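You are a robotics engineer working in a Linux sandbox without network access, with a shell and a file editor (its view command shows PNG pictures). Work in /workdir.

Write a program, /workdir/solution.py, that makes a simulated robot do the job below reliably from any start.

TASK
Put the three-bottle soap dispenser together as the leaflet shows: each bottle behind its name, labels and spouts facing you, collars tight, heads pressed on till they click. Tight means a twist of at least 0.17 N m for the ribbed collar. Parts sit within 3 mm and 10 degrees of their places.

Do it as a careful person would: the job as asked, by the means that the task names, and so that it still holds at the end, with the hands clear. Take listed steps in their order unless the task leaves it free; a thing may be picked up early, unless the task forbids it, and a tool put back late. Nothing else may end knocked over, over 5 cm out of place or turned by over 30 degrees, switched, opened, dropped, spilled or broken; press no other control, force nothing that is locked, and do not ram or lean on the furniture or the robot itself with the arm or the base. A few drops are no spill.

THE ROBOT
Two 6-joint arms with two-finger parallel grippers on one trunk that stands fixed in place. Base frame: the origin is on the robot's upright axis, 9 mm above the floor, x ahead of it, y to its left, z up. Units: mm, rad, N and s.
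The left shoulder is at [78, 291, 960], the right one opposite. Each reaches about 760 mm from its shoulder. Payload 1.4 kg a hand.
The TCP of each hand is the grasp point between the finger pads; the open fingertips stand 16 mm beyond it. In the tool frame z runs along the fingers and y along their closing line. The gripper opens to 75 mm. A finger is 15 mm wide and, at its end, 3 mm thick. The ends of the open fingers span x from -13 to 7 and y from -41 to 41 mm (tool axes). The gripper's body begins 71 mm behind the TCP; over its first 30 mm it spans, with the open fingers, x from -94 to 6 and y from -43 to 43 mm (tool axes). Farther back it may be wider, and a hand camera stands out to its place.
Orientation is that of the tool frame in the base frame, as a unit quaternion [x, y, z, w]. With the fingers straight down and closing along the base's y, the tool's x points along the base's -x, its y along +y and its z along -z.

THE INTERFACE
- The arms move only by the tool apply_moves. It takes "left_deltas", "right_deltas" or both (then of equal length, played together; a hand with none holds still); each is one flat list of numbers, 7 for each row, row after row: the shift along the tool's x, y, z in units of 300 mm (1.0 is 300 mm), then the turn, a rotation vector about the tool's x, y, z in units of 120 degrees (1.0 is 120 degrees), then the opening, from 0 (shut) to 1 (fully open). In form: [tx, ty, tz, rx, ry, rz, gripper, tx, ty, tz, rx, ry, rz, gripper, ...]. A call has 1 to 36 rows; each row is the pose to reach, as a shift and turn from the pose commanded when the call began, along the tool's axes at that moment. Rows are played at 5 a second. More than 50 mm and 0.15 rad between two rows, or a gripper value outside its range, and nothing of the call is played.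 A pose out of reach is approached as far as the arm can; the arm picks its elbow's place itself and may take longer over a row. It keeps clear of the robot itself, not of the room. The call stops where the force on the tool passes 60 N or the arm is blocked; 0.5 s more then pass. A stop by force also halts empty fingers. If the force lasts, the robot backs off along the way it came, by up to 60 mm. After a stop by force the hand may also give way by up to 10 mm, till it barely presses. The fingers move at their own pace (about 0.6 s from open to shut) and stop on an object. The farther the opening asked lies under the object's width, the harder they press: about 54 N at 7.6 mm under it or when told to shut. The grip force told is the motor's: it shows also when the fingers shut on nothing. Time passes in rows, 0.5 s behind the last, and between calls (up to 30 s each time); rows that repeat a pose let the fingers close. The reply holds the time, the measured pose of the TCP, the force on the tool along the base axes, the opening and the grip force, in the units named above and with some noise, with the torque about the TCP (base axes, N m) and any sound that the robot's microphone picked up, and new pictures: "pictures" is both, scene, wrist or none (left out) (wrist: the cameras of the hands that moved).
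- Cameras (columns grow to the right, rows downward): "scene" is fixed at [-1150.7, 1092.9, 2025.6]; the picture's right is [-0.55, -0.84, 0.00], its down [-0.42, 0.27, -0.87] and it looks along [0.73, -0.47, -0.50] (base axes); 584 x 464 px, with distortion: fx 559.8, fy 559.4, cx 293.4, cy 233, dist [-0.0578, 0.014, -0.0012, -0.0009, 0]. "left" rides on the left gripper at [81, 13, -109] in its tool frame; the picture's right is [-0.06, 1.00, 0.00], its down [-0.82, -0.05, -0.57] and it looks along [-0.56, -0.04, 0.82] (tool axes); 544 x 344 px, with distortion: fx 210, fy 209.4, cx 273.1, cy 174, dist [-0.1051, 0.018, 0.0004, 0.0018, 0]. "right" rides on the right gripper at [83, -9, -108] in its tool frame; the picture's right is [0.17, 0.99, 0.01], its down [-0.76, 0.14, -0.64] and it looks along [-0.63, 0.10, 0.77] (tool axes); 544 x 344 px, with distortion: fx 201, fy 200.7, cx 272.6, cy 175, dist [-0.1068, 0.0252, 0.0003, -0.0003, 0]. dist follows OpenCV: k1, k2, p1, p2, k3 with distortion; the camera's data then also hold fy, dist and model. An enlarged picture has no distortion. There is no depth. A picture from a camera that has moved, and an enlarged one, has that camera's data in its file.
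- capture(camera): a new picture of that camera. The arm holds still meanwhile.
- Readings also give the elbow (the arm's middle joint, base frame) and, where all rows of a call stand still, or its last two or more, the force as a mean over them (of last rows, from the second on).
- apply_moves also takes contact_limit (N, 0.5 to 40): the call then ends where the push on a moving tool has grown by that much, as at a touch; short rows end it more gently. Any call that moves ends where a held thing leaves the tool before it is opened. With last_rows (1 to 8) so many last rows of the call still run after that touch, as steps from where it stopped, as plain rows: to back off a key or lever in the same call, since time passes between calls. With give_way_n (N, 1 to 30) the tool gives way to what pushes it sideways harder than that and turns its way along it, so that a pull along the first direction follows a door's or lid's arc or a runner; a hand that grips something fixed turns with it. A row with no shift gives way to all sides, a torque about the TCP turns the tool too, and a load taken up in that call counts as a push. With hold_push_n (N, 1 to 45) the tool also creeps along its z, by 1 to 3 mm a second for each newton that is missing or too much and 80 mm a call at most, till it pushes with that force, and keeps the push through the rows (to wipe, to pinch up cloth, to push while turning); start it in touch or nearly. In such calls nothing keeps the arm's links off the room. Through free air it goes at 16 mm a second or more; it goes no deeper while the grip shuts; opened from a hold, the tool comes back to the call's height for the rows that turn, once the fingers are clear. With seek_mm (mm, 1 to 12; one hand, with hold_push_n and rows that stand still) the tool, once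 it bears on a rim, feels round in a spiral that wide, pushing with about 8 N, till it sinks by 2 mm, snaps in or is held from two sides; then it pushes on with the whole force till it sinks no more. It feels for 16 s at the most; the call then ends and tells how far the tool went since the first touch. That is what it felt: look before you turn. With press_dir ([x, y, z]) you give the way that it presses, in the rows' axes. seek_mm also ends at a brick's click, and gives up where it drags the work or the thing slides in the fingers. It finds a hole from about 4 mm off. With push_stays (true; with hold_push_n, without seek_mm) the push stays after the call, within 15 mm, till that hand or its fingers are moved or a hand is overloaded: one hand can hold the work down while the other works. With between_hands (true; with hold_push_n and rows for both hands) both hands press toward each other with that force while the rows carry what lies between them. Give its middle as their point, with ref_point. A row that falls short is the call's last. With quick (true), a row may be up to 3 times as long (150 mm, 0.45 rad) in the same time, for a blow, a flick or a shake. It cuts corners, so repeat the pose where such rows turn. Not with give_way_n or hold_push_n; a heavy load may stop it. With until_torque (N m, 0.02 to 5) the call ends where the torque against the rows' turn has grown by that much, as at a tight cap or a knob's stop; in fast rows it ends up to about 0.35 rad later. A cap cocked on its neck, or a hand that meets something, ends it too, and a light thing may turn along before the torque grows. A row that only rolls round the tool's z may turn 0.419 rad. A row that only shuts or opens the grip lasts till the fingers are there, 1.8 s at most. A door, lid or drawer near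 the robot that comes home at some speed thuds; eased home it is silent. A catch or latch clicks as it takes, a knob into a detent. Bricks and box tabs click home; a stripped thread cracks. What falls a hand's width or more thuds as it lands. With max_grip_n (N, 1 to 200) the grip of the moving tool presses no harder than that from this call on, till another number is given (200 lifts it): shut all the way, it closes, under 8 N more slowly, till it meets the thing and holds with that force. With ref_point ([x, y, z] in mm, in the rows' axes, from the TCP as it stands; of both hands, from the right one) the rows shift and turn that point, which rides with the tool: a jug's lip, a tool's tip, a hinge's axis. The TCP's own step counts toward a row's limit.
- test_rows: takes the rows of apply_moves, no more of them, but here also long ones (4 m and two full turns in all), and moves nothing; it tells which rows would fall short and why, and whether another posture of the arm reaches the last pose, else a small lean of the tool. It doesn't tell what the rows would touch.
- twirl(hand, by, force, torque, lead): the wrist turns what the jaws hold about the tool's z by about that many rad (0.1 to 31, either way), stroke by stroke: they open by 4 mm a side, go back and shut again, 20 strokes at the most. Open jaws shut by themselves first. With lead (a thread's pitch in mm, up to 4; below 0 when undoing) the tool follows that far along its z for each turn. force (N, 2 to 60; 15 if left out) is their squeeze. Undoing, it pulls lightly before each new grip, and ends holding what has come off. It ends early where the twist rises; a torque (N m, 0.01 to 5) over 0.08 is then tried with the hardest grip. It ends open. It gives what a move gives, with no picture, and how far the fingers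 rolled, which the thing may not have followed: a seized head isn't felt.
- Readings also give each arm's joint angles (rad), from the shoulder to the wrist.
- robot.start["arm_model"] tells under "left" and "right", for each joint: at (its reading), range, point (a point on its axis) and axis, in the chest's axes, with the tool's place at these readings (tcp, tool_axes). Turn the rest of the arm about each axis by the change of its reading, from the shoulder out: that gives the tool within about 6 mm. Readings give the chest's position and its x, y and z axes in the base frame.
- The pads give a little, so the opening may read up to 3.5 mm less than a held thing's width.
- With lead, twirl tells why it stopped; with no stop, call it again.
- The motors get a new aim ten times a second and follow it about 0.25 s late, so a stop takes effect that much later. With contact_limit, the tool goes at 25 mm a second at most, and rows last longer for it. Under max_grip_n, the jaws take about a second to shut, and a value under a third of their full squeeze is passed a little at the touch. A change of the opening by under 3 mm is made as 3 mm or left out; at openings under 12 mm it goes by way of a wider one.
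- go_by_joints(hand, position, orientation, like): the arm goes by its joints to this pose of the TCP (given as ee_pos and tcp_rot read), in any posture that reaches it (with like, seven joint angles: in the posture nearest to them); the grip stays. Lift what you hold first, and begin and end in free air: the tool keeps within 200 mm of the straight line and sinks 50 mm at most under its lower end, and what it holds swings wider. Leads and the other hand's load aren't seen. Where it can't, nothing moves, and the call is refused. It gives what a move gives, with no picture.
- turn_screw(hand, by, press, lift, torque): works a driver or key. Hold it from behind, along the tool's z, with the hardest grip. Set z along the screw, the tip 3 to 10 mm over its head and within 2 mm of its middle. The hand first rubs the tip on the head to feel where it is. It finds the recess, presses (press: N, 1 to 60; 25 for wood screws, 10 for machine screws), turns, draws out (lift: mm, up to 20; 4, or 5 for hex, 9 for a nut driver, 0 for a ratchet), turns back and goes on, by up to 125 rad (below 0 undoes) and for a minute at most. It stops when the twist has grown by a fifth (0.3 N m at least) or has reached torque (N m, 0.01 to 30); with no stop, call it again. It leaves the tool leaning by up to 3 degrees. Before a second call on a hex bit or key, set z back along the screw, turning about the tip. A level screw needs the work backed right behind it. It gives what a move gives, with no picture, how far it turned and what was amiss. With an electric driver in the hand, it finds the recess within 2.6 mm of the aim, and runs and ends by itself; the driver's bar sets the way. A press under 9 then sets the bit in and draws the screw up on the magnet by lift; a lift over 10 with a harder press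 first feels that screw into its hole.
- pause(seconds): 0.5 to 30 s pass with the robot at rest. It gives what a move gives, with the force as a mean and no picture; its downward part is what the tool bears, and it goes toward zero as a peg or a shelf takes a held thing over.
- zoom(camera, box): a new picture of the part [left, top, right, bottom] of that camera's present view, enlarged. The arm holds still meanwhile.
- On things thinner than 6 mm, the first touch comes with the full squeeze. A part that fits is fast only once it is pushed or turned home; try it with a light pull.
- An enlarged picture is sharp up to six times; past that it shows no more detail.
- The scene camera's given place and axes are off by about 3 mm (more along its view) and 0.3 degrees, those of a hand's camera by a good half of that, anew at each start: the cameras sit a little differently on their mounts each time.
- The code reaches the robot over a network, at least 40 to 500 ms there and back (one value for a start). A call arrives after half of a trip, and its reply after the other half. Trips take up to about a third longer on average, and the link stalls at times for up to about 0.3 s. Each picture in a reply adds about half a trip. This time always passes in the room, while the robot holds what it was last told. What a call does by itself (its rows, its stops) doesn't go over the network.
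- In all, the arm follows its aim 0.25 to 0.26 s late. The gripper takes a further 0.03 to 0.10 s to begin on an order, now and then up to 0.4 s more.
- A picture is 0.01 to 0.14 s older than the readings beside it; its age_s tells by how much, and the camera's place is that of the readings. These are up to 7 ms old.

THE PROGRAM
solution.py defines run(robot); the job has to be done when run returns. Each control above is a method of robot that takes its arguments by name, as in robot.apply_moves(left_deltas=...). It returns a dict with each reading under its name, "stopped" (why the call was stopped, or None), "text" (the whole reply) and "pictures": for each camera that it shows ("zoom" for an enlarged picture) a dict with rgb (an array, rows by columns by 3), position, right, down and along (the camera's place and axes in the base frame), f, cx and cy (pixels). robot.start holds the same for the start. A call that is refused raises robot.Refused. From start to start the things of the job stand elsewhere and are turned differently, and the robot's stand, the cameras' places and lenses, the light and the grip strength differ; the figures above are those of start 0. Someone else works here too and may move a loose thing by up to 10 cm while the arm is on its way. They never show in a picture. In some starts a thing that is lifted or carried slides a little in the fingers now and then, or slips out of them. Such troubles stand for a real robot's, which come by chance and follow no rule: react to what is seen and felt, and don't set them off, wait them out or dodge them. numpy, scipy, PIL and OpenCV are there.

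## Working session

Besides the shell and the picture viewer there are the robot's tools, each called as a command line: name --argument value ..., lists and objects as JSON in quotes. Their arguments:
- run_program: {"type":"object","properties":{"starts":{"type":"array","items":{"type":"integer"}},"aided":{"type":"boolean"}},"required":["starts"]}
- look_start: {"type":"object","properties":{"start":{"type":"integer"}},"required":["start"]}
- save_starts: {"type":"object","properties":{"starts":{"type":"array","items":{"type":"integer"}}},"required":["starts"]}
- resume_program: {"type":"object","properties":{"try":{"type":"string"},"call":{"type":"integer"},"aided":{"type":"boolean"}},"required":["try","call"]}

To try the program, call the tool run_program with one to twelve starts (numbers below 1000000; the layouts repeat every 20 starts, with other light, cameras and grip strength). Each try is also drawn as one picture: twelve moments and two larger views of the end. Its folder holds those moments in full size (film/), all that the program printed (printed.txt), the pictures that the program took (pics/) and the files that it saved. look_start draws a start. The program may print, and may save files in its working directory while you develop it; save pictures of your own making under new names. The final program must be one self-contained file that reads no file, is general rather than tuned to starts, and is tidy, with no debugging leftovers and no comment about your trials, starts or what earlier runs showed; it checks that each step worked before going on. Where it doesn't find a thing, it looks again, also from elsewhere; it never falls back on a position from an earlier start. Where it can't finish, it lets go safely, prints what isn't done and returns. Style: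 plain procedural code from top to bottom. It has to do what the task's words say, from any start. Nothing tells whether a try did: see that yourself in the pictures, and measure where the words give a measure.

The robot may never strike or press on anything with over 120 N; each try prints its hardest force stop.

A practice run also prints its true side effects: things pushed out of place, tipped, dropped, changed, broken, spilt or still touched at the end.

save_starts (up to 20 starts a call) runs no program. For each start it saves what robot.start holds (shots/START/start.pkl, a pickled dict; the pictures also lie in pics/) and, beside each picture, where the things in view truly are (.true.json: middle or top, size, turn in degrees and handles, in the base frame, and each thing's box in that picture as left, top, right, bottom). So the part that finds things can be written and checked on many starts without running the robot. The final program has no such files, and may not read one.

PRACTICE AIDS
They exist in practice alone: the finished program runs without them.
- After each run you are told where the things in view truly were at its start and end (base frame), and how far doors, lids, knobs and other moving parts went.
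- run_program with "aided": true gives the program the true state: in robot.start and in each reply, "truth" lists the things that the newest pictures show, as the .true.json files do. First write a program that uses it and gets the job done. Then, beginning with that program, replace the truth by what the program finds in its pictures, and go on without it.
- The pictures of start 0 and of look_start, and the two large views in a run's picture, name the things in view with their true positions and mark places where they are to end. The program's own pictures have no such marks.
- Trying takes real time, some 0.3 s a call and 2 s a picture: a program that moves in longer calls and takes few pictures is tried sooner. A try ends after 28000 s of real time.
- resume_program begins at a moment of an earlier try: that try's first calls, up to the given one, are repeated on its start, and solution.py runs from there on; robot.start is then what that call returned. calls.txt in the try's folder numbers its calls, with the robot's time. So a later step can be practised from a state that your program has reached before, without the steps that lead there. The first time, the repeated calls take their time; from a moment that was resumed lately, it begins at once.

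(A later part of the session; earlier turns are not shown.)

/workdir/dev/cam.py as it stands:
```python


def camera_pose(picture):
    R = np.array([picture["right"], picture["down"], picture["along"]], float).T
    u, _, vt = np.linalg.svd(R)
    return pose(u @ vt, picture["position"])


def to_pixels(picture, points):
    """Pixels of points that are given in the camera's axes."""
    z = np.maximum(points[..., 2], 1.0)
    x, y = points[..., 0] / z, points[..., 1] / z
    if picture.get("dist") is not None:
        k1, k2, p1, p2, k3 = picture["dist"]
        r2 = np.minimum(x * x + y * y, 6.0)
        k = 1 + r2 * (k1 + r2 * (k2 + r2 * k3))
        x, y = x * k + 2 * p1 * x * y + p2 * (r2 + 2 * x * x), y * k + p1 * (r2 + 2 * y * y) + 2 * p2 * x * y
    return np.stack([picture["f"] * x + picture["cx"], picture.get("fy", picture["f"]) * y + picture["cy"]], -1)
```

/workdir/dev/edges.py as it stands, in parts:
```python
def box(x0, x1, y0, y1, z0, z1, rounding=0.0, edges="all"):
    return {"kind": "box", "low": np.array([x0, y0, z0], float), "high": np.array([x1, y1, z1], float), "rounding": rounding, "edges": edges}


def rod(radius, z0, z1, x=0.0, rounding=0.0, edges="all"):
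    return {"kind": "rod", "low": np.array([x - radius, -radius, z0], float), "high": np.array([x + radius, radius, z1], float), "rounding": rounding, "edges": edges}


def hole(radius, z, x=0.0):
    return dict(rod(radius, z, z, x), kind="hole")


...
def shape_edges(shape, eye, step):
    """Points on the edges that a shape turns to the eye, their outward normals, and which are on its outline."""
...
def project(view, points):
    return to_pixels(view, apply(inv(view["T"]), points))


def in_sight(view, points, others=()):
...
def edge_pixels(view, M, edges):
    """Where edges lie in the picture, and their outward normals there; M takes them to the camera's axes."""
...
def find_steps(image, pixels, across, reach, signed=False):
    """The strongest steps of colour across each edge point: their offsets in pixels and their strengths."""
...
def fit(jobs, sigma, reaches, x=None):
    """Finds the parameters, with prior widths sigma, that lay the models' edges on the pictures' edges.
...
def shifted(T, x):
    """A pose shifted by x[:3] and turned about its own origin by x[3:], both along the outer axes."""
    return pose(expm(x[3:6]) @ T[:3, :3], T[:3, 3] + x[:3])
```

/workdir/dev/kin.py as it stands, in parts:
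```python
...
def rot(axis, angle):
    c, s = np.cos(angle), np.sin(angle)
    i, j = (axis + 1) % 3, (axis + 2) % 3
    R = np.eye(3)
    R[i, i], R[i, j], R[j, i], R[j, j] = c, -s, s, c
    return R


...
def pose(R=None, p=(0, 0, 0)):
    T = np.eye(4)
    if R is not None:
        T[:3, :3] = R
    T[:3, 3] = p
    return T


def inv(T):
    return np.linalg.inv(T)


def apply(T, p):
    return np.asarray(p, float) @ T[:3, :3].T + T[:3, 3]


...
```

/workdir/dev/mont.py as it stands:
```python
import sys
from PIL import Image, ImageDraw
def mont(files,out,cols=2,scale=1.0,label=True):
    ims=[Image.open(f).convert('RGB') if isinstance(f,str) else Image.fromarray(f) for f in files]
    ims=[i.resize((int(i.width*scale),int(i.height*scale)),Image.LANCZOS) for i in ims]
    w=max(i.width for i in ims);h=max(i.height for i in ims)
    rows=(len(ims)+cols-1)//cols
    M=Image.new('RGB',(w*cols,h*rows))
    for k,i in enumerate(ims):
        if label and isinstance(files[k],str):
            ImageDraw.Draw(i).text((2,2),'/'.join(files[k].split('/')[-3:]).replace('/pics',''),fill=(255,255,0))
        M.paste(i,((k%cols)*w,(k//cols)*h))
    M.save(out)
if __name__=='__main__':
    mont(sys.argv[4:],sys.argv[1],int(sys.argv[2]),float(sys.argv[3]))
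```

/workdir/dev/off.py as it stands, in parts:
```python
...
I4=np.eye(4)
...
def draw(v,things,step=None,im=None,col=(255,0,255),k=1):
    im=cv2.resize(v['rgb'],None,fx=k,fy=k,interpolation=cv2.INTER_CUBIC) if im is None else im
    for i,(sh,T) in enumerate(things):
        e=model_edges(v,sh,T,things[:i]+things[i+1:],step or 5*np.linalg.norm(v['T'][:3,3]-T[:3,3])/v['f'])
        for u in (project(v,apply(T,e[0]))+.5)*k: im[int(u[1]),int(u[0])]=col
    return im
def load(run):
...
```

View /workdir/tmp/a.png

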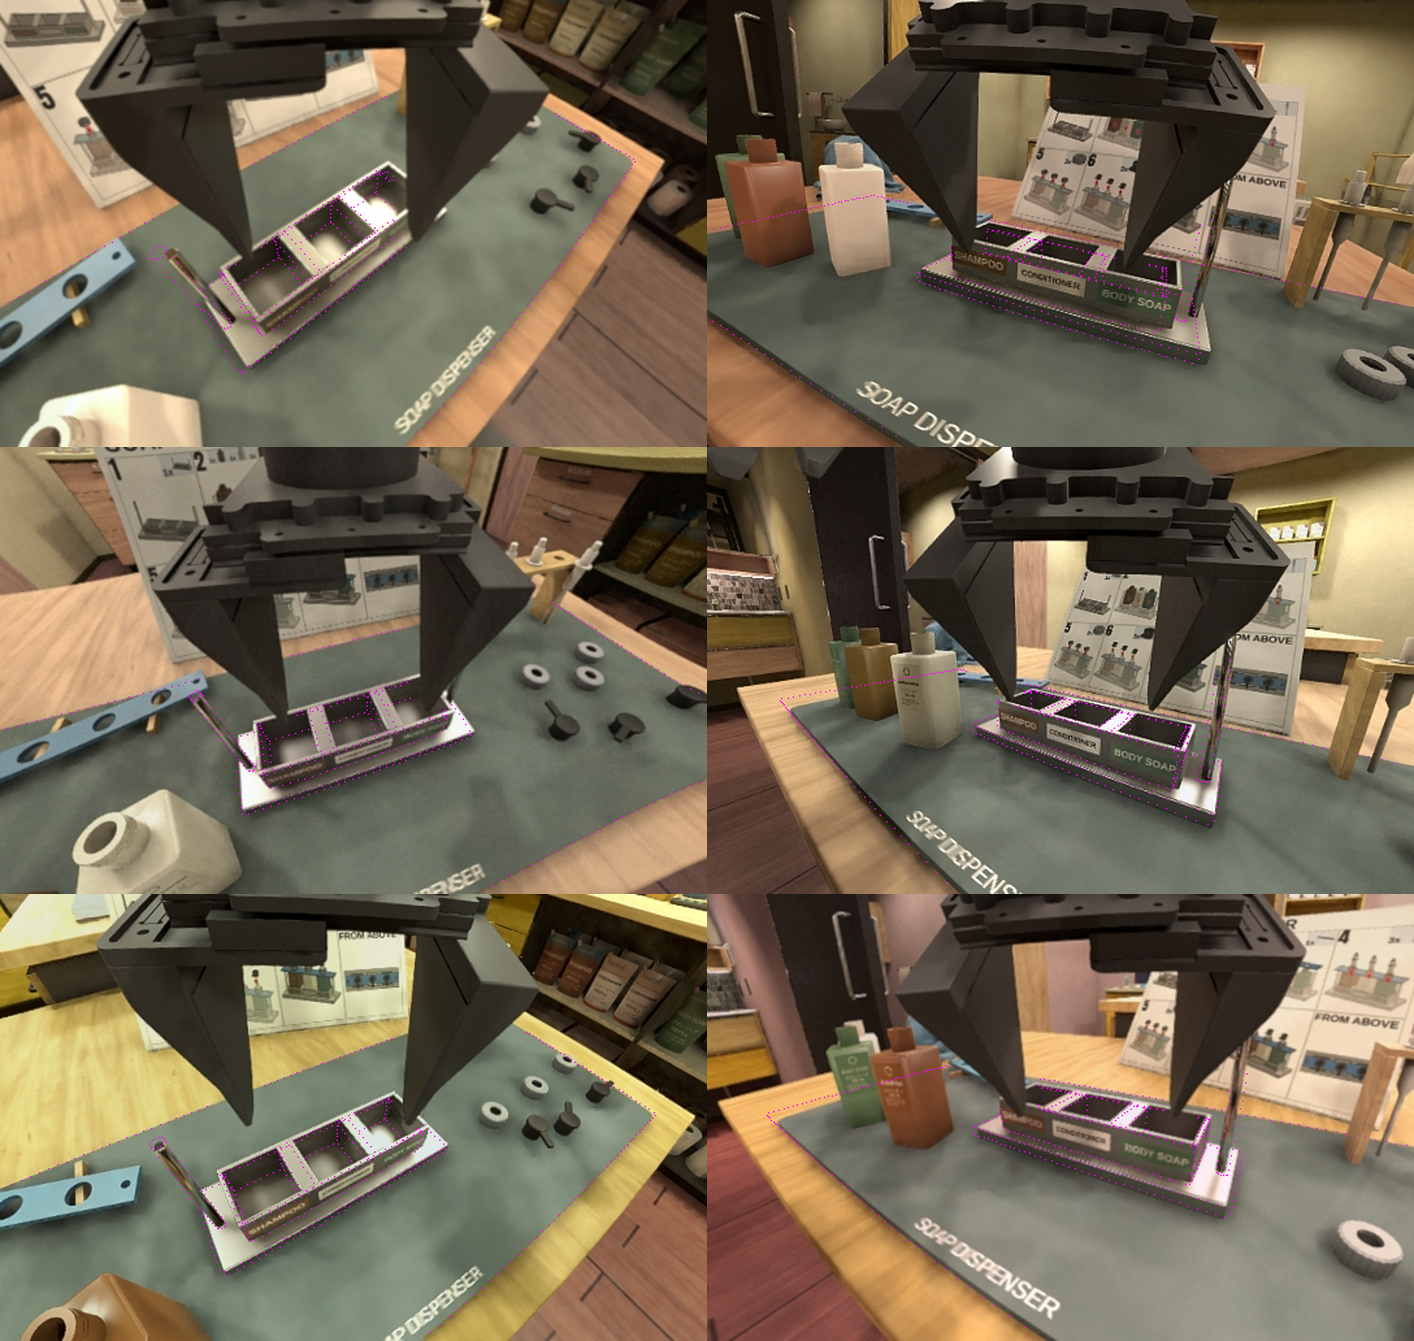

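```bash
cd /workdir; cat >> dev/off.py <<'EOF'
def ba(groups,scene,P,free,reaches,camsig=(10,.05),psig=3.0,use=None):
    """groups: lists of views sharing a pose; scene(P,view)->[(name,shapes,T,slack)]"""
    nf=len(free); P0=dict(P)
    for reach in reaches:
        data=[]
        for g in groups:
            cols=[]
            for v in g:
                th=scene(P,v); alt=[scene({**P,k:P[k]+1e-3},v) for k in free]
                for ti,(name,shapes,T,slack) in enumerate(th):
                    if use and not use(name,v): continue
                    others=[(b,c) for a,b,c,d in th]; M=inv(v['T'])@T
                    eye=apply(inv(T),v['T'][:3,3]); st=5*np.linalg.norm(M[:3,3])/v['f']
                    es=[(si,shape_edges(sh,eye,st)) for si,sh in enumerate(shapes) if sh['edges']]
                    si=np.concatenate([np.full(len(e[0]),k) for k,e in es]); e=[np.concatenate(c) for c in zip(*[e for k,e in es])]
                    ok=in_sight(v,apply(T,e[0]),others); e=[c[ok] for c in e]; si=si[ok]
                    if not ok.any(): continue
                    u,n=edge_pixels(v,M,e)
                    lh=lambda S:(np.array([s['low'] for s in S])[si],np.array([s['high'] for s in S])[si])
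                    lo,hi=lh(shapes); fr=np.clip((e[0]-lo)/np.maximum(hi-lo,1e-6),0,1)
                    J=[]
                    for d in np.diag([1e-2]*3+[1e-4]*3): J.append(((to_pixels(v,apply(inv(shifted(v['T'],d))@T,e[0]))-u)*n).sum(1)/d.sum())
                    for a in alt:
                        l2,h2=lh(a[ti][1]); p=e[0]+(l2-lo)*(1-fr)+(h2-hi)*fr
                        J.append(((project(v,apply(a[ti][2],p))-u)*n).sum(1)/1e-3)
                    ppm=v['f']/np.linalg.norm(apply(M,e[0]),axis=1)
                    rc=max(1.5,reach*np.median(ppm))
                    pl,stg=find_steps(v['tone'],u,n,np.ceil(rc))
                    cols.append((np.array(J).T,np.hypot(.4,slack*ppm),np.full(len(u),rc),pl,stg))
            data.append([np.concatenate(c) for c in zip(*cols)] if cols else None)
        N=6*len(groups); x=np.zeros(N+nf)
        for wd in (.6,.45,.3,.2,.15,.15):
            A=np.diag(([camsig[0]**-2]*3+[camsig[1]**-2]*3)*len(groups)+[psig**-2]*nf); b=np.zeros(N+nf); b[N:]=[(P0[k]-P[k])/psig**2 for k in free]; good=[]
            for gi,d in enumerate(data):
                if d is None: good.append((0,0)); continue
                J,bl,rc,pl,stg=d; ix=np.r_[6*gi:6*gi+6,N:N+nf]; sc=np.hypot(bl,wd*rc)
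                m=pl-(J@x[ix])[:,None]; w=stg**2/(stg**2+9)*(.6+.4*stg/np.maximum(stg[:,:1],1e-6))/(1+(m/sc[:,None])**2/2)**2
                c=w.argmax(1); i=np.arange(len(c)); w=w[i,c]/(3*sc)**2
                A[np.ix_(ix,ix)]+=J.T@(J*w[:,None]); b[ix]+=J.T@(w*pl[i,c]); good.append((((abs(m[i,c])<2*bl)&(stg[i,c]>1.5)).sum(),len(c)))
                groups[gi][0]['H']=J[:,:6].T@(J[:,:6]*w[:,None]); groups[gi][0]['good']=good[-1]
            x=np.linalg.solve(A,b)
        for gi,g in enumerate(groups):
            T=shifted(g[0]['T'],x[6*gi:6*gi+6])
            for v in g: v['T']=T
        for k,d in zip(free,x[N:]): P[k]+=d
    good=np.array(good); print('good',good.sum(0),' '.join(f'{k}={P[k]:.2f}' for k in free if not k.startswith('_')))
    return good
EOF
cat > dev/geo.py <<'EOF'
P=dict(mx=423,my0=-159,my1=159,mt=2,mz=0,bx=120,by=40.7,bz=8,wx=90,wxi=87,wy=28,wyi=25,wz=38,d0=25,d1=37,pr=4,px=108,pz=125,tx=25,tz0=17,tz1=33,tp=62,
 ba=24,bh=101,nr=11.5,nz=117,nb=7, lx=120,ly=19.2,lt=5.7,lz=11.7,lh=13,lp=62,lq=108,lr=4.6, cr=16.2,ch=15.4,cb=7, hr=12.5,hz=20.4,hz0=14,hs=11,sy=32.7,sw=3.5,sz0=14,sz1=19,
 rx=288,ry=106,rl=72,rw=17,rz=106,rt=6,rg=6,s0=101,sf=10.7,sft=1.5,sb=6.3,s1=122,st=4,s2=132.5,sp=6,s3=70,su=2,sz=5)
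def shapes(P):
    g=type('G',(),P); S={}
    S['mat']=[box(-g.mx,g.mx,g.my0,g.my1,g.mz-g.mt,g.mz,edges='outline')]
    S['holder']=[box(-g.bx,g.bx,-g.by,g.by,0,g.bz),box(-g.wx,g.wx,-g.wy,-g.wyi,g.bz,g.wz),box(-g.wx,g.wx,g.wyi,g.wy,g.bz,g.wz)]+[box(a,b,-g.wyi,g.wyi,g.bz,g.wz) for a,b in((-g.wx,-g.wxi),(g.wxi,g.wx),(-g.d1,-g.d0),(g.d0,g.d1))]+[rod(g.pr,g.bz,g.pz,k*g.px) for k in(-1,1)]+[box(k*g.tp-g.tx,k*g.tp+g.tx,-g.wy-.2,-g.wy-.1,g.tz0,g.tz1,edges='outline') for k in(-1,0,1)]
    S['bottle']=[box(-g.ba,g.ba,-g.ba,g.ba,0,g.bh,3),rod(g.nr,g.bh,g.nz),hole(g.nb,g.nz)]
    S['plate']=[box(-g.lx,g.lx,-g.ly,g.ly,0,g.lt)]+[hole(g.lh,g.lt,k*g.lp) for k in(-1,0,1)]+[hole(g.lr,g.lt,k*g.lq) for k in(-1,1)]
    S['collar']=[rod(g.cr,0,g.ch,rounding=.7),hole(g.cb,g.ch)]
    S['head']=[rod(g.hr,g.hz0,g.hz,rounding=1.5),rod(g.hs,0,g.hz0),box(-g.sw,g.sw,-g.sy,-8,g.sz0,g.sz1,1.5)]
    S['rack']=[box(-g.rl,g.rl,-g.rw,g.rw,g.rz-g.rt,g.rz),box(-g.rl,-g.rl+g.rg,-g.rw,g.rw,0,g.rz-g.rt),box(g.rl-g.rg,g.rl,-g.rw,g.rw,0,g.rz-g.rt)]
    S['stem']=[rod(g.sf,g.s0,g.s0+g.sft),rod(g.sb,g.s0+g.sft,g.s1,edges='outline'),rod(g.st,g.s1,g.s2,edges='outline'),rod(g.sp,g.s3,g.s0),rod(g.su,0,g.s3)]
    return S
def scene(P,v):
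    S=shapes(P); out=[('mat',S['mat'],I4,.3),('holder',S['holder'],I4,.3),('rack',S['rack'],pose(p=(P['rx'],P['ry'],0)),.2)]
    for i,t in enumerate(v['tr']):
        for n in ('bottle','plate','collar','head','stem'):
            if n in t['name'] and not t['tilt']:
                p=apply(inv(v['K']),t['centre'])/v['s']; p[2]={'plate':P['lz'],'stem':P['sz']}.get(n,0)
                k=f"_{v['run']}_{n}_{i}"; p[:2]+=[P.get(k+'x',0),P.get(k+'y',0)]
                out.append((n,S[n],pose(v['K'][:3,:3].T@rot(2,np.radians(t['yaw']+P.get(k+'a',0))),p),.12))
    return out
def loadall(runs=('2','5','18')):
    loc=pickle.load(open('tmp/loc.pkl','rb')); G=[]
    for run in runs:
        V,K,s,tr=load('005_start'+run)
        for v in V:
            v.update(run=run,K=K,s=s,tr=tr)
            if v['hand']=='scene' or v['i']==0: continue
            if v['zoom']: v['T']=G[-1][0]['T']; G[-1].append(v)
            else: v['T']=loc[run,v['i']][0]; G.append([v])
    return G
def show(v,P,k=1): return draw(v,[(b,c) for a,b,c,d in scene(P,v)],k=k)[::-1,::-1]
EOF
cat > tmp/a.py <<'EOF'
exec(open('dev/off.py').read()+open('dev/geo.py').read())
G=loadall()
g=[x for x in G if len(x)>1 and x[1]['tag']=='holder']
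use=lambda n,v:n=='holder'
ba(g,scene,P,[],[5,3,2],use=use)
free='by bz wx wxi wy wyi wz d0 d1 pr px pz tx tz0 tz1 tp'.split()
print(ba(g,scene,P,free,[3,2,1.5,1,1],use=use).T)
pickle.dump((P,{(x[0]['run'],x[0]['i']):x[0]['T'] for x in g}),open('tmp/P1.pkl','wb'))
mont([show(g[a][b],P) for a,b in((6,0),(7,1),(8,2),(0,1),(2,0),(5,1))],'tmp/a.png',2,1.3)
EOF
time python3 tmp/a.py
```

```text
good [10105 20123] 
good [14541 23873] by=40.66 bz=10.67 wx=91.49 wxi=91.42 wy=27.00 wyi=26.92 wz=42.23 d0=25.20 d1=40.92 pr=3.28 px=109.74 pz=123.67 tx=27.04 tz0=18.82 tz1=34.03 tp=65.01
[[1357 1245  950 1636 1791 1803 1872 1989 1898]
 [2309 2922 2731 2377 2766 2672 2646 2824 2626]]
real	0m8.268s
user	0m8.125s
sys	0m0.855s
```

View /workdir/tmp/a.png

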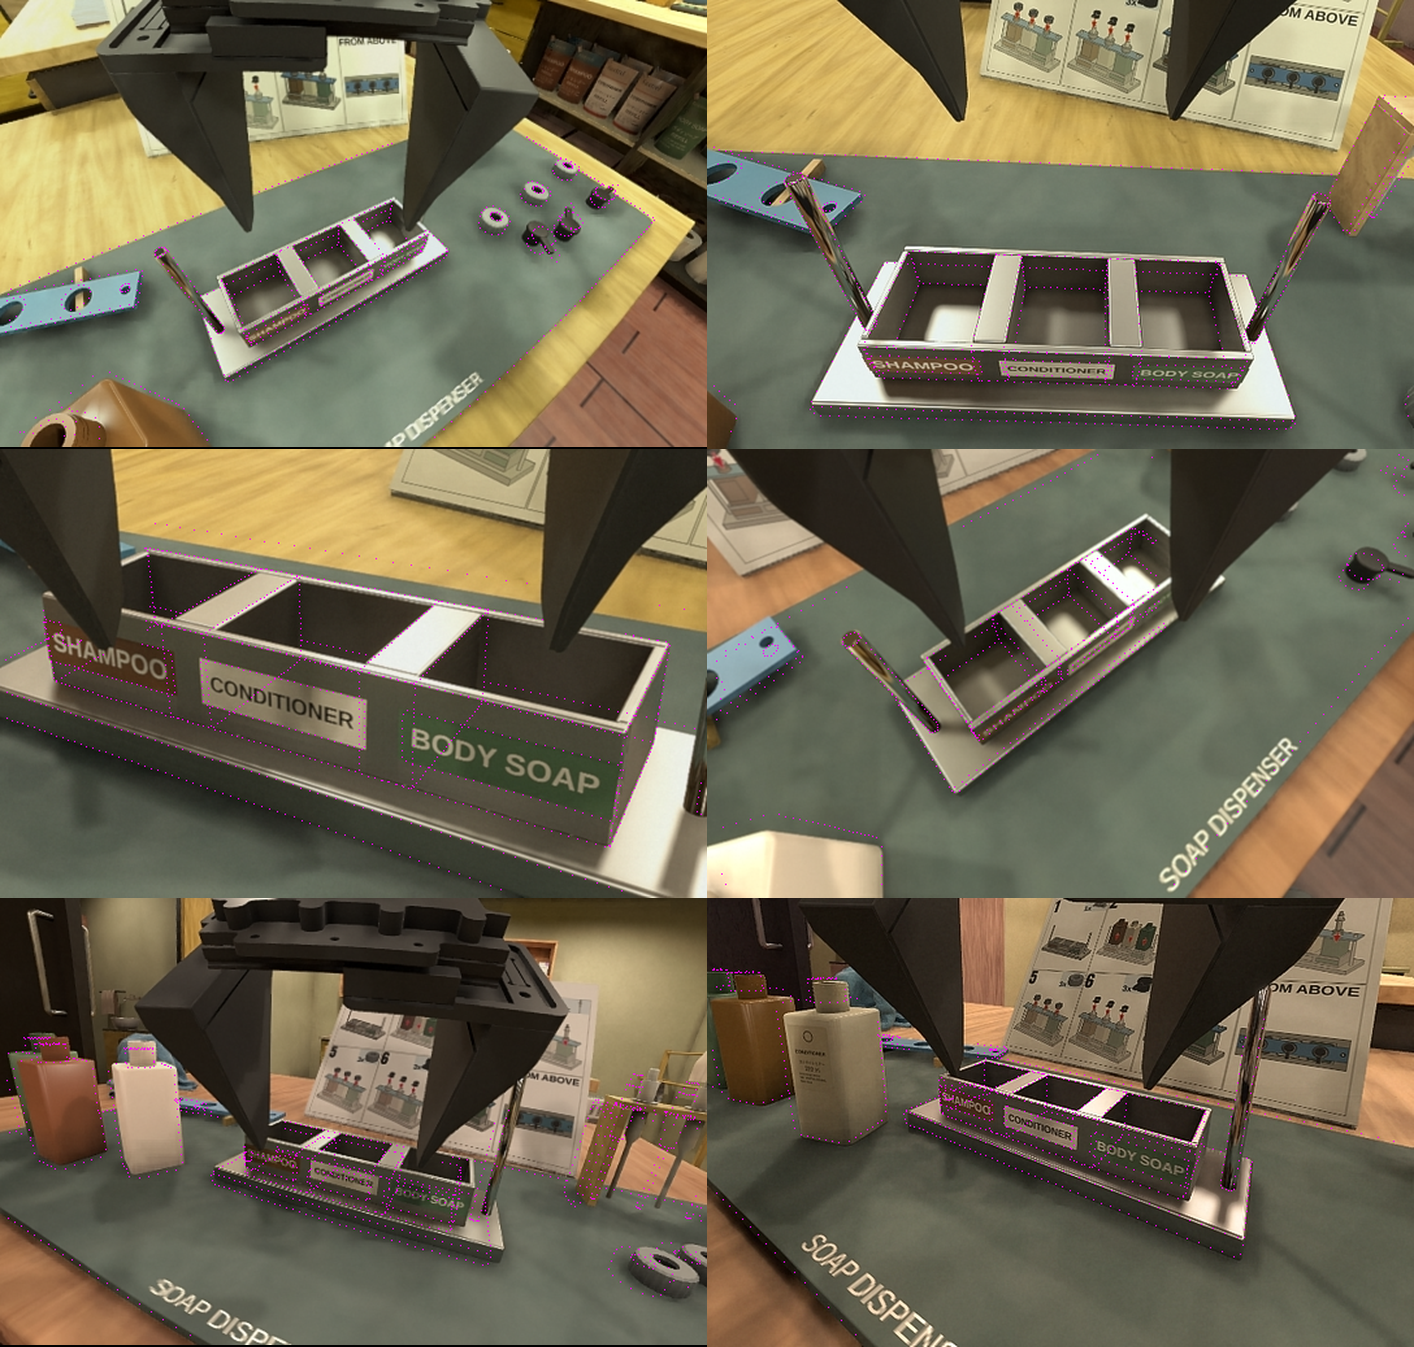

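```bash
cd /workdir; python3 - <<'EOF'
s=open('dev/geo.py').read()
s=s.replace("g=type('G',(),P); S={}","g=type('G',(),P); S={}; g.wyi=g.pk; g.wy=g.pk+g.wt; g.wxi=g.tp+g.pk; g.wx=g.wxi+g.wt; g.d0=g.pk; g.d1=g.tp-g.pk")
s=s.replace("def shapes","P.update(pk=24.6,wt=2.8,tp=65,lp=65,px=110,lq=110,pr=3.8,wz=39.5,tx=27,tz0=16.3,tz1=31.5)\ndef shapes")
open('dev/geo.py','w').write(s)
EOF
cat > tmp/a.py <<'EOF'
exec(open('dev/off.py').read()+open('dev/geo.py').read())
G=loadall()
_,TT=pickle.load(open('tmp/P1.pkl','rb'))
g=[x for x in G if len(x)>1 and x[1]['tag']=='holder']
for x in g:
    for v in x: v['T']=pose(p=(0,0,-2.5))@TT[x[0]['run'],x[0]['i']]
use=lambda n,v:n in('holder','mat')
ba(g,scene,P,[],[5,3,2],use=use)
free='by bz pk wz pr px pz tx tz0 tz1 tp mx my0 my1 mt mz'.split()
print(ba(g,scene,P,free,[4,3,3,2,2,1.5,1,1],use=use).T)
print(ba(g,scene,P,free+['wt'],[1,1,.7],use=use).T)
pickle.dump((P,{(x[0]['run'],x[0]['i']):x[0]['T'] for x in g}),open('tmp/P2.pkl','wb'))
mont([show(g[a][b],P) for a,b in((7,1),(8,2),(2,0),(5,1))],'tmp/a.png',2,1.3)
EOF
time python3 tmp/a.py
```

```text
good [12795 21200] 
good [15374 20925] by=40.70 bz=12.54 pk=25.24 wz=44.94 pr=3.66 px=110.17 pz=126.42 tx=28.21 tz0=20.75 tz1=36.29 tp=65.92 mx=423.55 my0=-159.97 my1=157.91 mt=3.63 mz=-0.21
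[[1762 1062  775 1845 1991 1883 2104 2227 1725]
 [2088 2588 2145 2163 2467 2270 2402 2548 2254]]
good [15791 21057] by=40.92 bz=13.03 pk=25.04 wz=45.60 pr=3.69 px=110.36 pz=126.94 tx=28.18 tz0=21.15 tz1=36.68 tp=65.85 mx=425.04 my0=-160.30 my1=158.61 mt=4.55 mz=-0.73 wt=3.39
[[1799 1019  749 1904 2081 1944 2115 2260 1920]
 [2102 2618 2132 2176 2482 2289 2422 2552 2284]]
real	0m13.431s
user	0m14.218s
sys	0m0.808s
```

View /workdir/tmp/a.png

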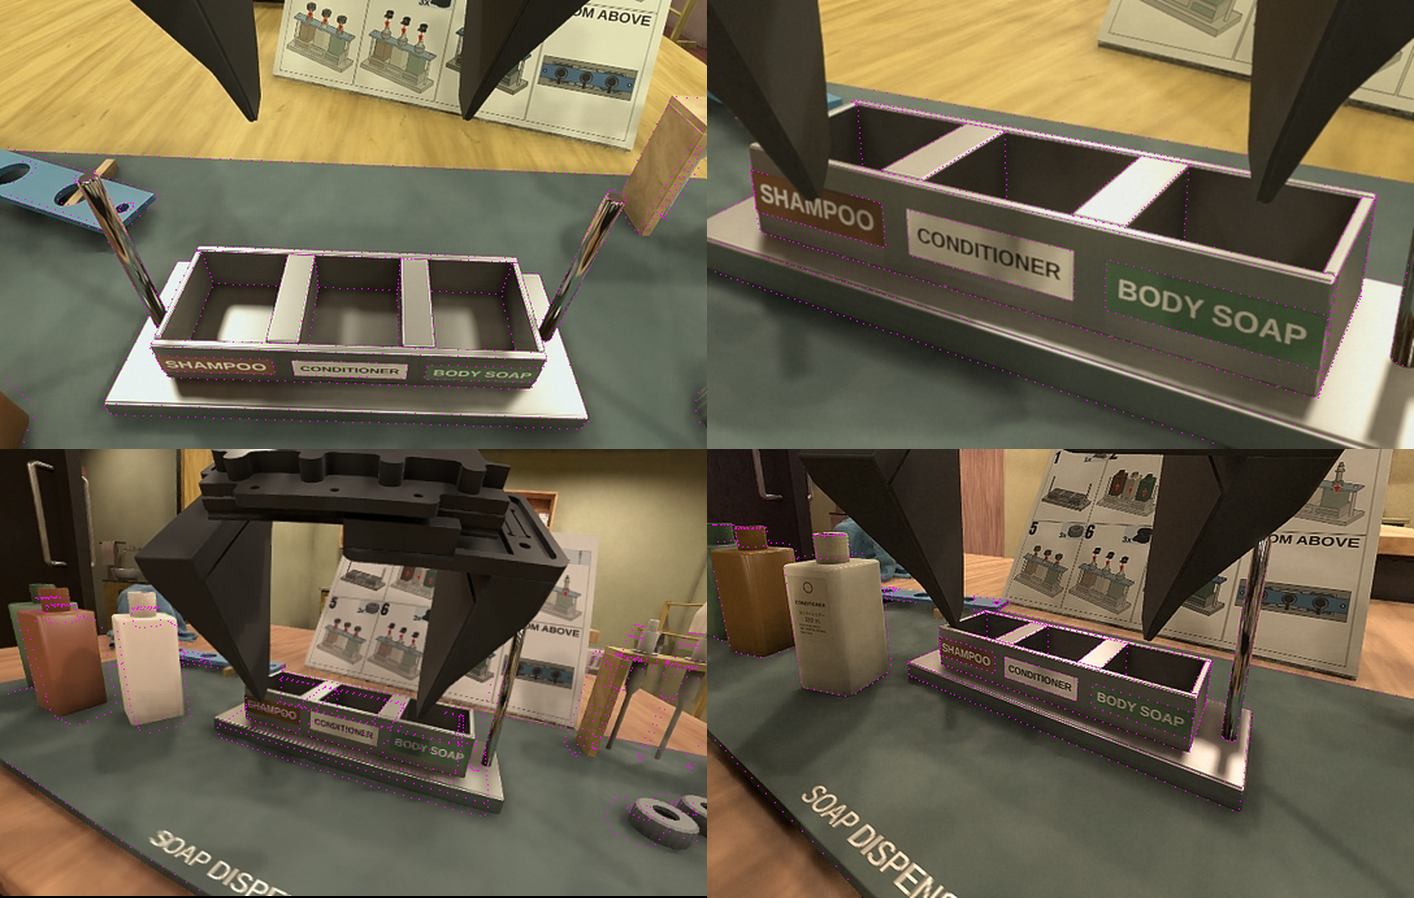

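```bash
cd /workdir; sed -i 's/g.by,0,g.bz)/g.by,-2,g.bz)/' dev/geo.py
cat > tmp/a.py <<'EOF'
exec(open('dev/off.py').read()+open('dev/geo.py').read())
G=loadall()
P,TT=pickle.load(open('tmp/P2.pkl','rb'))
for k in 'bz wz pz tz0 tz1'.split(): P[k]-=1.94
P.update(mz=0,mt=4,lp=P['tp'],lq=P['px'],mx=424,my0=-159,my1=159)
# relocalize with several tries
rng=np.random.default_rng(0)
for g in G:
    v=g[0]; th=scene(P,v); oth=[(b,c) for a,b,c,d in th]; T0=v['T0']; ps=lambda x:(shifted(T0,x),I4); sg=[10]*3+[.06]*3
    cue=cv2.GaussianBlur(-v['tone'][...,0]+.5*v['tone'][...,2],(0,0),1.0)
    jm=dict(view=v,shapes=th[0][1],poses=ps,cue=cue,step=6,others=oth,slack=.3)
    js=[jm]+[dict(view=v,shapes=b,poses=lambda x,c=c:(shifted(T0,x),c),others=oth,slack=.4 if a=='holder' else 1.0) for a,b,c,d in th[1:] if a in('holder','collar','bottle')]
    x0,_,n=fit([jm],sg,[30,15,6]); best=None
    for k in range(4 if len(g)>1 else 1):
        x=x0.copy(); x[:3]+=rng.normal(0,4,3)*(k>0)
        x,H,n=fit(js,sg,[10,6,4,2],x)
        if best is None or n[:,0].sum()>best[0]: best=(n[:,0].sum(),x)
    for u in g: u['T']=shifted(T0,best[1])
Z=[g for g in G if len(g)>1]
print(ba(Z,scene,P,[],[3,2]).T)
free='by bz pk wt wz pr px tx tz0 tz1 tp mx my0 my1 mt ba bh nr nb lx ly lt lh lp lq lr cr cb hr hz0 hs sy sw sz0 sz1 rx ry rl rw rz rt rg s0 sf sft sb s1 st sp s3 su'.split()
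print(ba(Z,scene,P,free,[5,4,3,2,1.5]).T)
pickle.dump((P,{(x[0]['run'],x[0]['i']):x[0]['T'] for x in G}),open('tmp/P3.pkl','wb'))
fr2=sorted({f"_{g[0]['run']}_{n}_{i}"+a for g in Z for i,t in enumerate(g[0]['tr']) for n in('bottle','plate','collar','head','stem') if n in t['name'] for a in('xya' if n in('bottle','plate','head') else 'xy')})
print(ba(Z,scene,P,free+'nz ch hz s2 lz'.split()+fr2,[2,1.5,1,.7,.7]).T)
pickle.dump((P,{(x[0]['run'],x[0]['i']):x[0]['T'] for x in G}),open('tmp/P4.pkl','wb'))
mont([show(Z[a][b],P) for a,b in((18,2),(19,1),(21,1),(21,2),(13,1),(23,1))],'tmp/a.png',2,1.3)
EOF
time python3 tmp/a.py
```

```text
good [30931 50807] 
[[1770 1436 1044  872 1968 1226  632 1204 1980 2150  940  360 2189 1379  556 1013 2151 2441 1140  453 1574 1330  611  512]
 [2337 3222 1947 1417 2548 2056 1217 2108 2628 2759 1709  989 2788 2229 1285 2094 2830 3244 2015 1126 2535 2475 1433 1816]]
good [36192 50188] by=40.82 bz=13.10 pk=24.89 wt=3.49 wz=45.64 pr=3.62 px=109.97 tx=28.05 tz0=21.56 tz1=37.01 tp=65.61 mx=422.30 my0=-159.62 my1=157.24 mt=4.74 ba=23.39 bh=96.51 nr=11.12 nb=6.69 lx=120.32 ly=19.27 lt=5.67 lh=12.34 lp=65.31 lq=109.56 lr=4.04 cr=15.83 cb=6.69 hr=14.12 hz0=18.30 hs=9.90 sy=33.10 sw=3.97 sz0=14.04 sz1=16.97 rx=288.70 ry=105.99 rl=72.02 rw=19.16 rz=105.50 rt=5.73 rg=6.98 s0=100.12 sf=10.56 sft=1.88 sb=6.45 s1=121.37 st=3.82 sp=6.23 s3=67.25 su=2.35
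[[1890 1503 1370 1107 2145 1542  780 1331 2065 2247 1307  853 2314 1763  636 1240 2210 2505 1443  933 1965 1562  642  839]
 [2313 3188 1931 1410 2565 2044 1189 2052 2608 2767 1719  974 2800 2215 1214 2014 2785 3210 2013 1091 2537 2474 1336 1739]]Traceback (most recent call last):
  File "/workdir/tmp/a.py", line 25, in <module>
    print(ba(Z,scene,P,free+'nz ch hz s2 lz'.split()+fr2,[2,1.5,1,.7,.7]).T)
          ~~^^^^^^^^^^^^^^^^^^^^^^^^^^^^^^^^^^^^^^^^^^^^^^^^^^^^^^^^^^^^^
  File "<string>", line 52, in ba
KeyError: '_18_bottle_0a'

real	1m23.682s
user	1m23.542s
sys	0m0.751s
```

View /workdir/tmp/a.png

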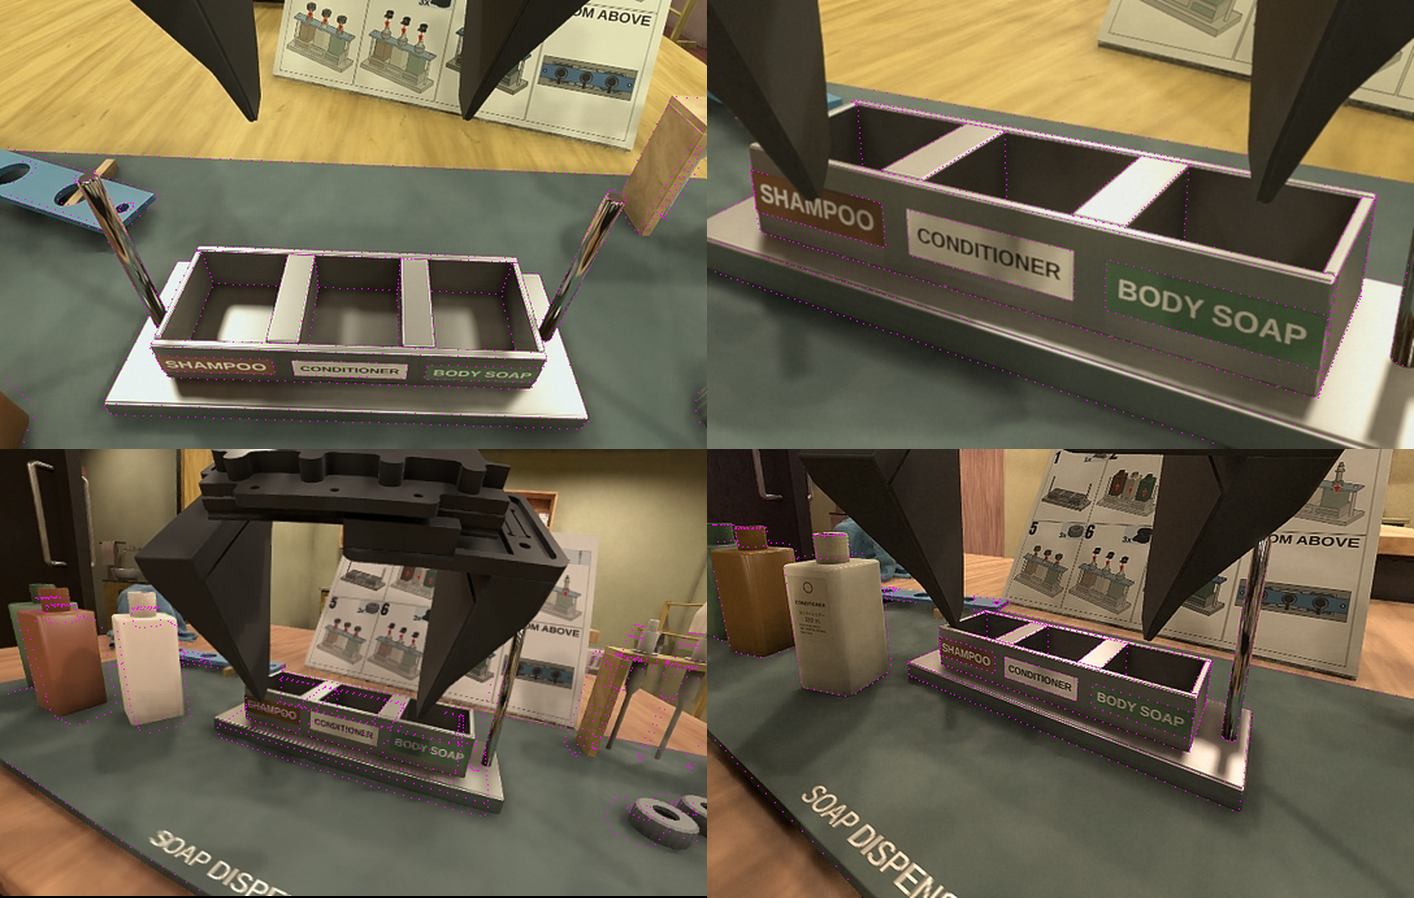

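```bash
cd /workdir; python3 - <<'EOF'
s=open('dev/geo.py').read()
s=s.replace("np.radians(t['yaw']+P.get(k+'a',0))),p),.12))","np.radians(t['yaw']+P.get(k+'a',0))),p)@pose(p=(0,10.1*(n=='head'),0)),.12))")
open('dev/geo.py','w').write(s)
s=open('dev/off.py').read()
s=s.replace("alt=[scene({**P,k:P[k]+1e-3},v) for k in free]","alt=cache.get(v['run']) or cache.setdefault(v['run'],[scene({**P,k:P[k]+1e-3},v) if not k.startswith('_') or k.startswith('_'+v['run']+'_') else None for k in free])").replace("        data=[]\n","        data=[];cache={}\n")
s=s.replace("""                    for a in alt:
""","""                    for a,k in zip(alt,free):
                        if a is None or (k[0]=='_' and name not in k): J.append(0*J[0]); continue
""")
open('dev/off.py','w').write(s)
EOF
cat > tmp/a.py <<'EOF'
exec(open('dev/off.py').read()+open('dev/geo.py').read())
G=loadall(); Pd=dict(P)
P,TT=pickle.load(open('tmp/P3.pkl','rb'))
for k in 'hr hz0 hs sy sw sz0 sz1'.split(): P[k]=Pd[k]
for g in G:
    for v in g: v['T']=TT[g[0]['run'],g[0]['i']]
Z=[g for g in G if len(g)>1]
free='by bz pk wt wz pr px tx tz0 tz1 tp mx my0 my1 mt mz ba bh nr nb lx ly lt lh lp lq lr cr cb hr hz0 hs sy sw sz0 sz1 rx ry rl rw rz rt rg s0 sf sft sb s1 st sp s3 su'.split()
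P['pz']=125.2
ba(Z,scene,P,free,[3,2,2,1.5])
fr2=sorted({f"_{g[0]['run']}_{n}_{i}"+a for g in Z for i,t in enumerate(g[0]['tr']) for n in('bottle','plate','collar','head','stem') if n in t['name'] for a in('xya' if n in('bottle','plate','head') else 'xy')})
for k in fr2:P[k]=0
gd=ba(Z,scene,P,free+'pz ch hz s2 lz'.split()+fr2,[2,1.5,1])
Z2=[z for z,a in zip(Z,gd) if a[0]>.55*a[1]]
print(ba(Z2,scene,P,free+'pz ch hz s2 lz'.split()+fr2,[1.5,1,.7,.7]).T)
pickle.dump((P,{(x[0]['run'],x[0]['i']):x[0]['T'] for x in G}),open('tmp/P4.pkl','wb'))
mont([show(Z[a][b],P) for a,b in((18,2),(19,1),(21,1),(21,2),(13,1),(23,1))],'tmp/a.png',2,1.3)
EOF
time python3 tmp/a.py
```

```text
good [37669 49964] by=40.87 bz=13.23 pk=24.90 wt=3.50 wz=45.66 pr=3.64 px=110.01 tx=28.06 tz0=21.55 tz1=37.01 tp=65.62 mx=422.41 my0=-159.75 my1=157.29 mt=5.27 mz=-0.04 ba=23.38 bh=96.49 nr=11.11 nb=6.69 lx=120.35 ly=19.26 lt=5.67 lh=12.34 lp=65.32 lq=109.59 lr=4.03 cr=15.81 cb=6.72 hr=12.27 hz0=14.48 hs=10.37 sy=32.75 sw=3.77 sz0=13.80 sz1=19.25 rx=288.82 ry=105.78 rl=72.02 rw=19.16 rz=105.57 rt=5.72 rg=6.96 s0=100.12 sf=10.59 sft=1.88 sb=6.46 s1=121.36 st=3.84 sp=6.23 s3=66.86 su=2.34
good [40738 50314] by=40.81 bz=12.89 pk=24.95 wt=3.47 wz=45.42 pr=3.68 px=110.10 tx=28.08 tz0=21.29 tz1=36.75 tp=65.67 mx=423.62 my0=-159.45 my1=158.23 mt=6.58 mz=-0.68 ba=23.40 bh=96.42 nr=11.11 nb=6.75 lx=120.48 ly=19.35 lt=5.66 lh=12.39 lp=65.48 lq=109.77 lr=4.06 cr=15.80 cb=6.69 hr=12.41 hz0=14.47 hs=10.47 sy=32.68 sw=3.81 sz0=13.69 sz1=19.13 rx=289.18 ry=105.66 rl=72.00 rw=19.12 rz=105.62 rt=5.77 rg=7.19 s0=100.67 sf=10.52 sft=1.96 sb=6.44 s1=121.90 st=3.74 sp=6.23 s3=67.60 su=2.35 pz=124.56 ch=15.36 hz=20.17 s2=132.16 lz=11.15
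good [39224 47108] by=40.77 bz=12.68 pk=24.97 wt=3.46 wz=45.32 pr=3.68 px=110.16 tx=28.10 tz0=21.16 tz1=36.63 tp=65.70 mx=424.08 my0=-159.44 my1=158.46 mt=6.90 mz=-0.87 ba=23.40 bh=96.35 nr=11.13 nb=6.79 lx=120.64 ly=19.37 lt=5.67 lh=12.41 lp=65.57 lq=109.91 lr=4.09 cr=15.78 cb=6.72 hr=12.43 hz0=14.53 hs=10.48 sy=32.72 sw=3.81 sz0=13.70 sz1=19.16 rx=289.37 ry=105.64 rl=72.10 rw=19.13 rz=105.71 rt=5.78 rg=7.21 s0=100.78 sf=10.54 sft=1.96 sb=6.44 s1=122.03 st=3.75 sp=6.24 s3=67.74 su=2.36 pz=124.48 ch=15.42 hz=20.21 s2=132.28 lz=11.01
[[1986 1394 1192 2242 1781  998 1674 2183 2341 1365  925 2365 1813  980 1668 2415 2773 1630 1033 2066 2020 1007 1373]
 [2332 1941 1410 2568 2044 1207 2031 2612 2761 1710  976 2781 2194 1237 2031 2793 3181 2011 1101 2556 2457 1341 1833]]
real	1m9.681s
user	1m12.202s
sys	0m0.854s
```

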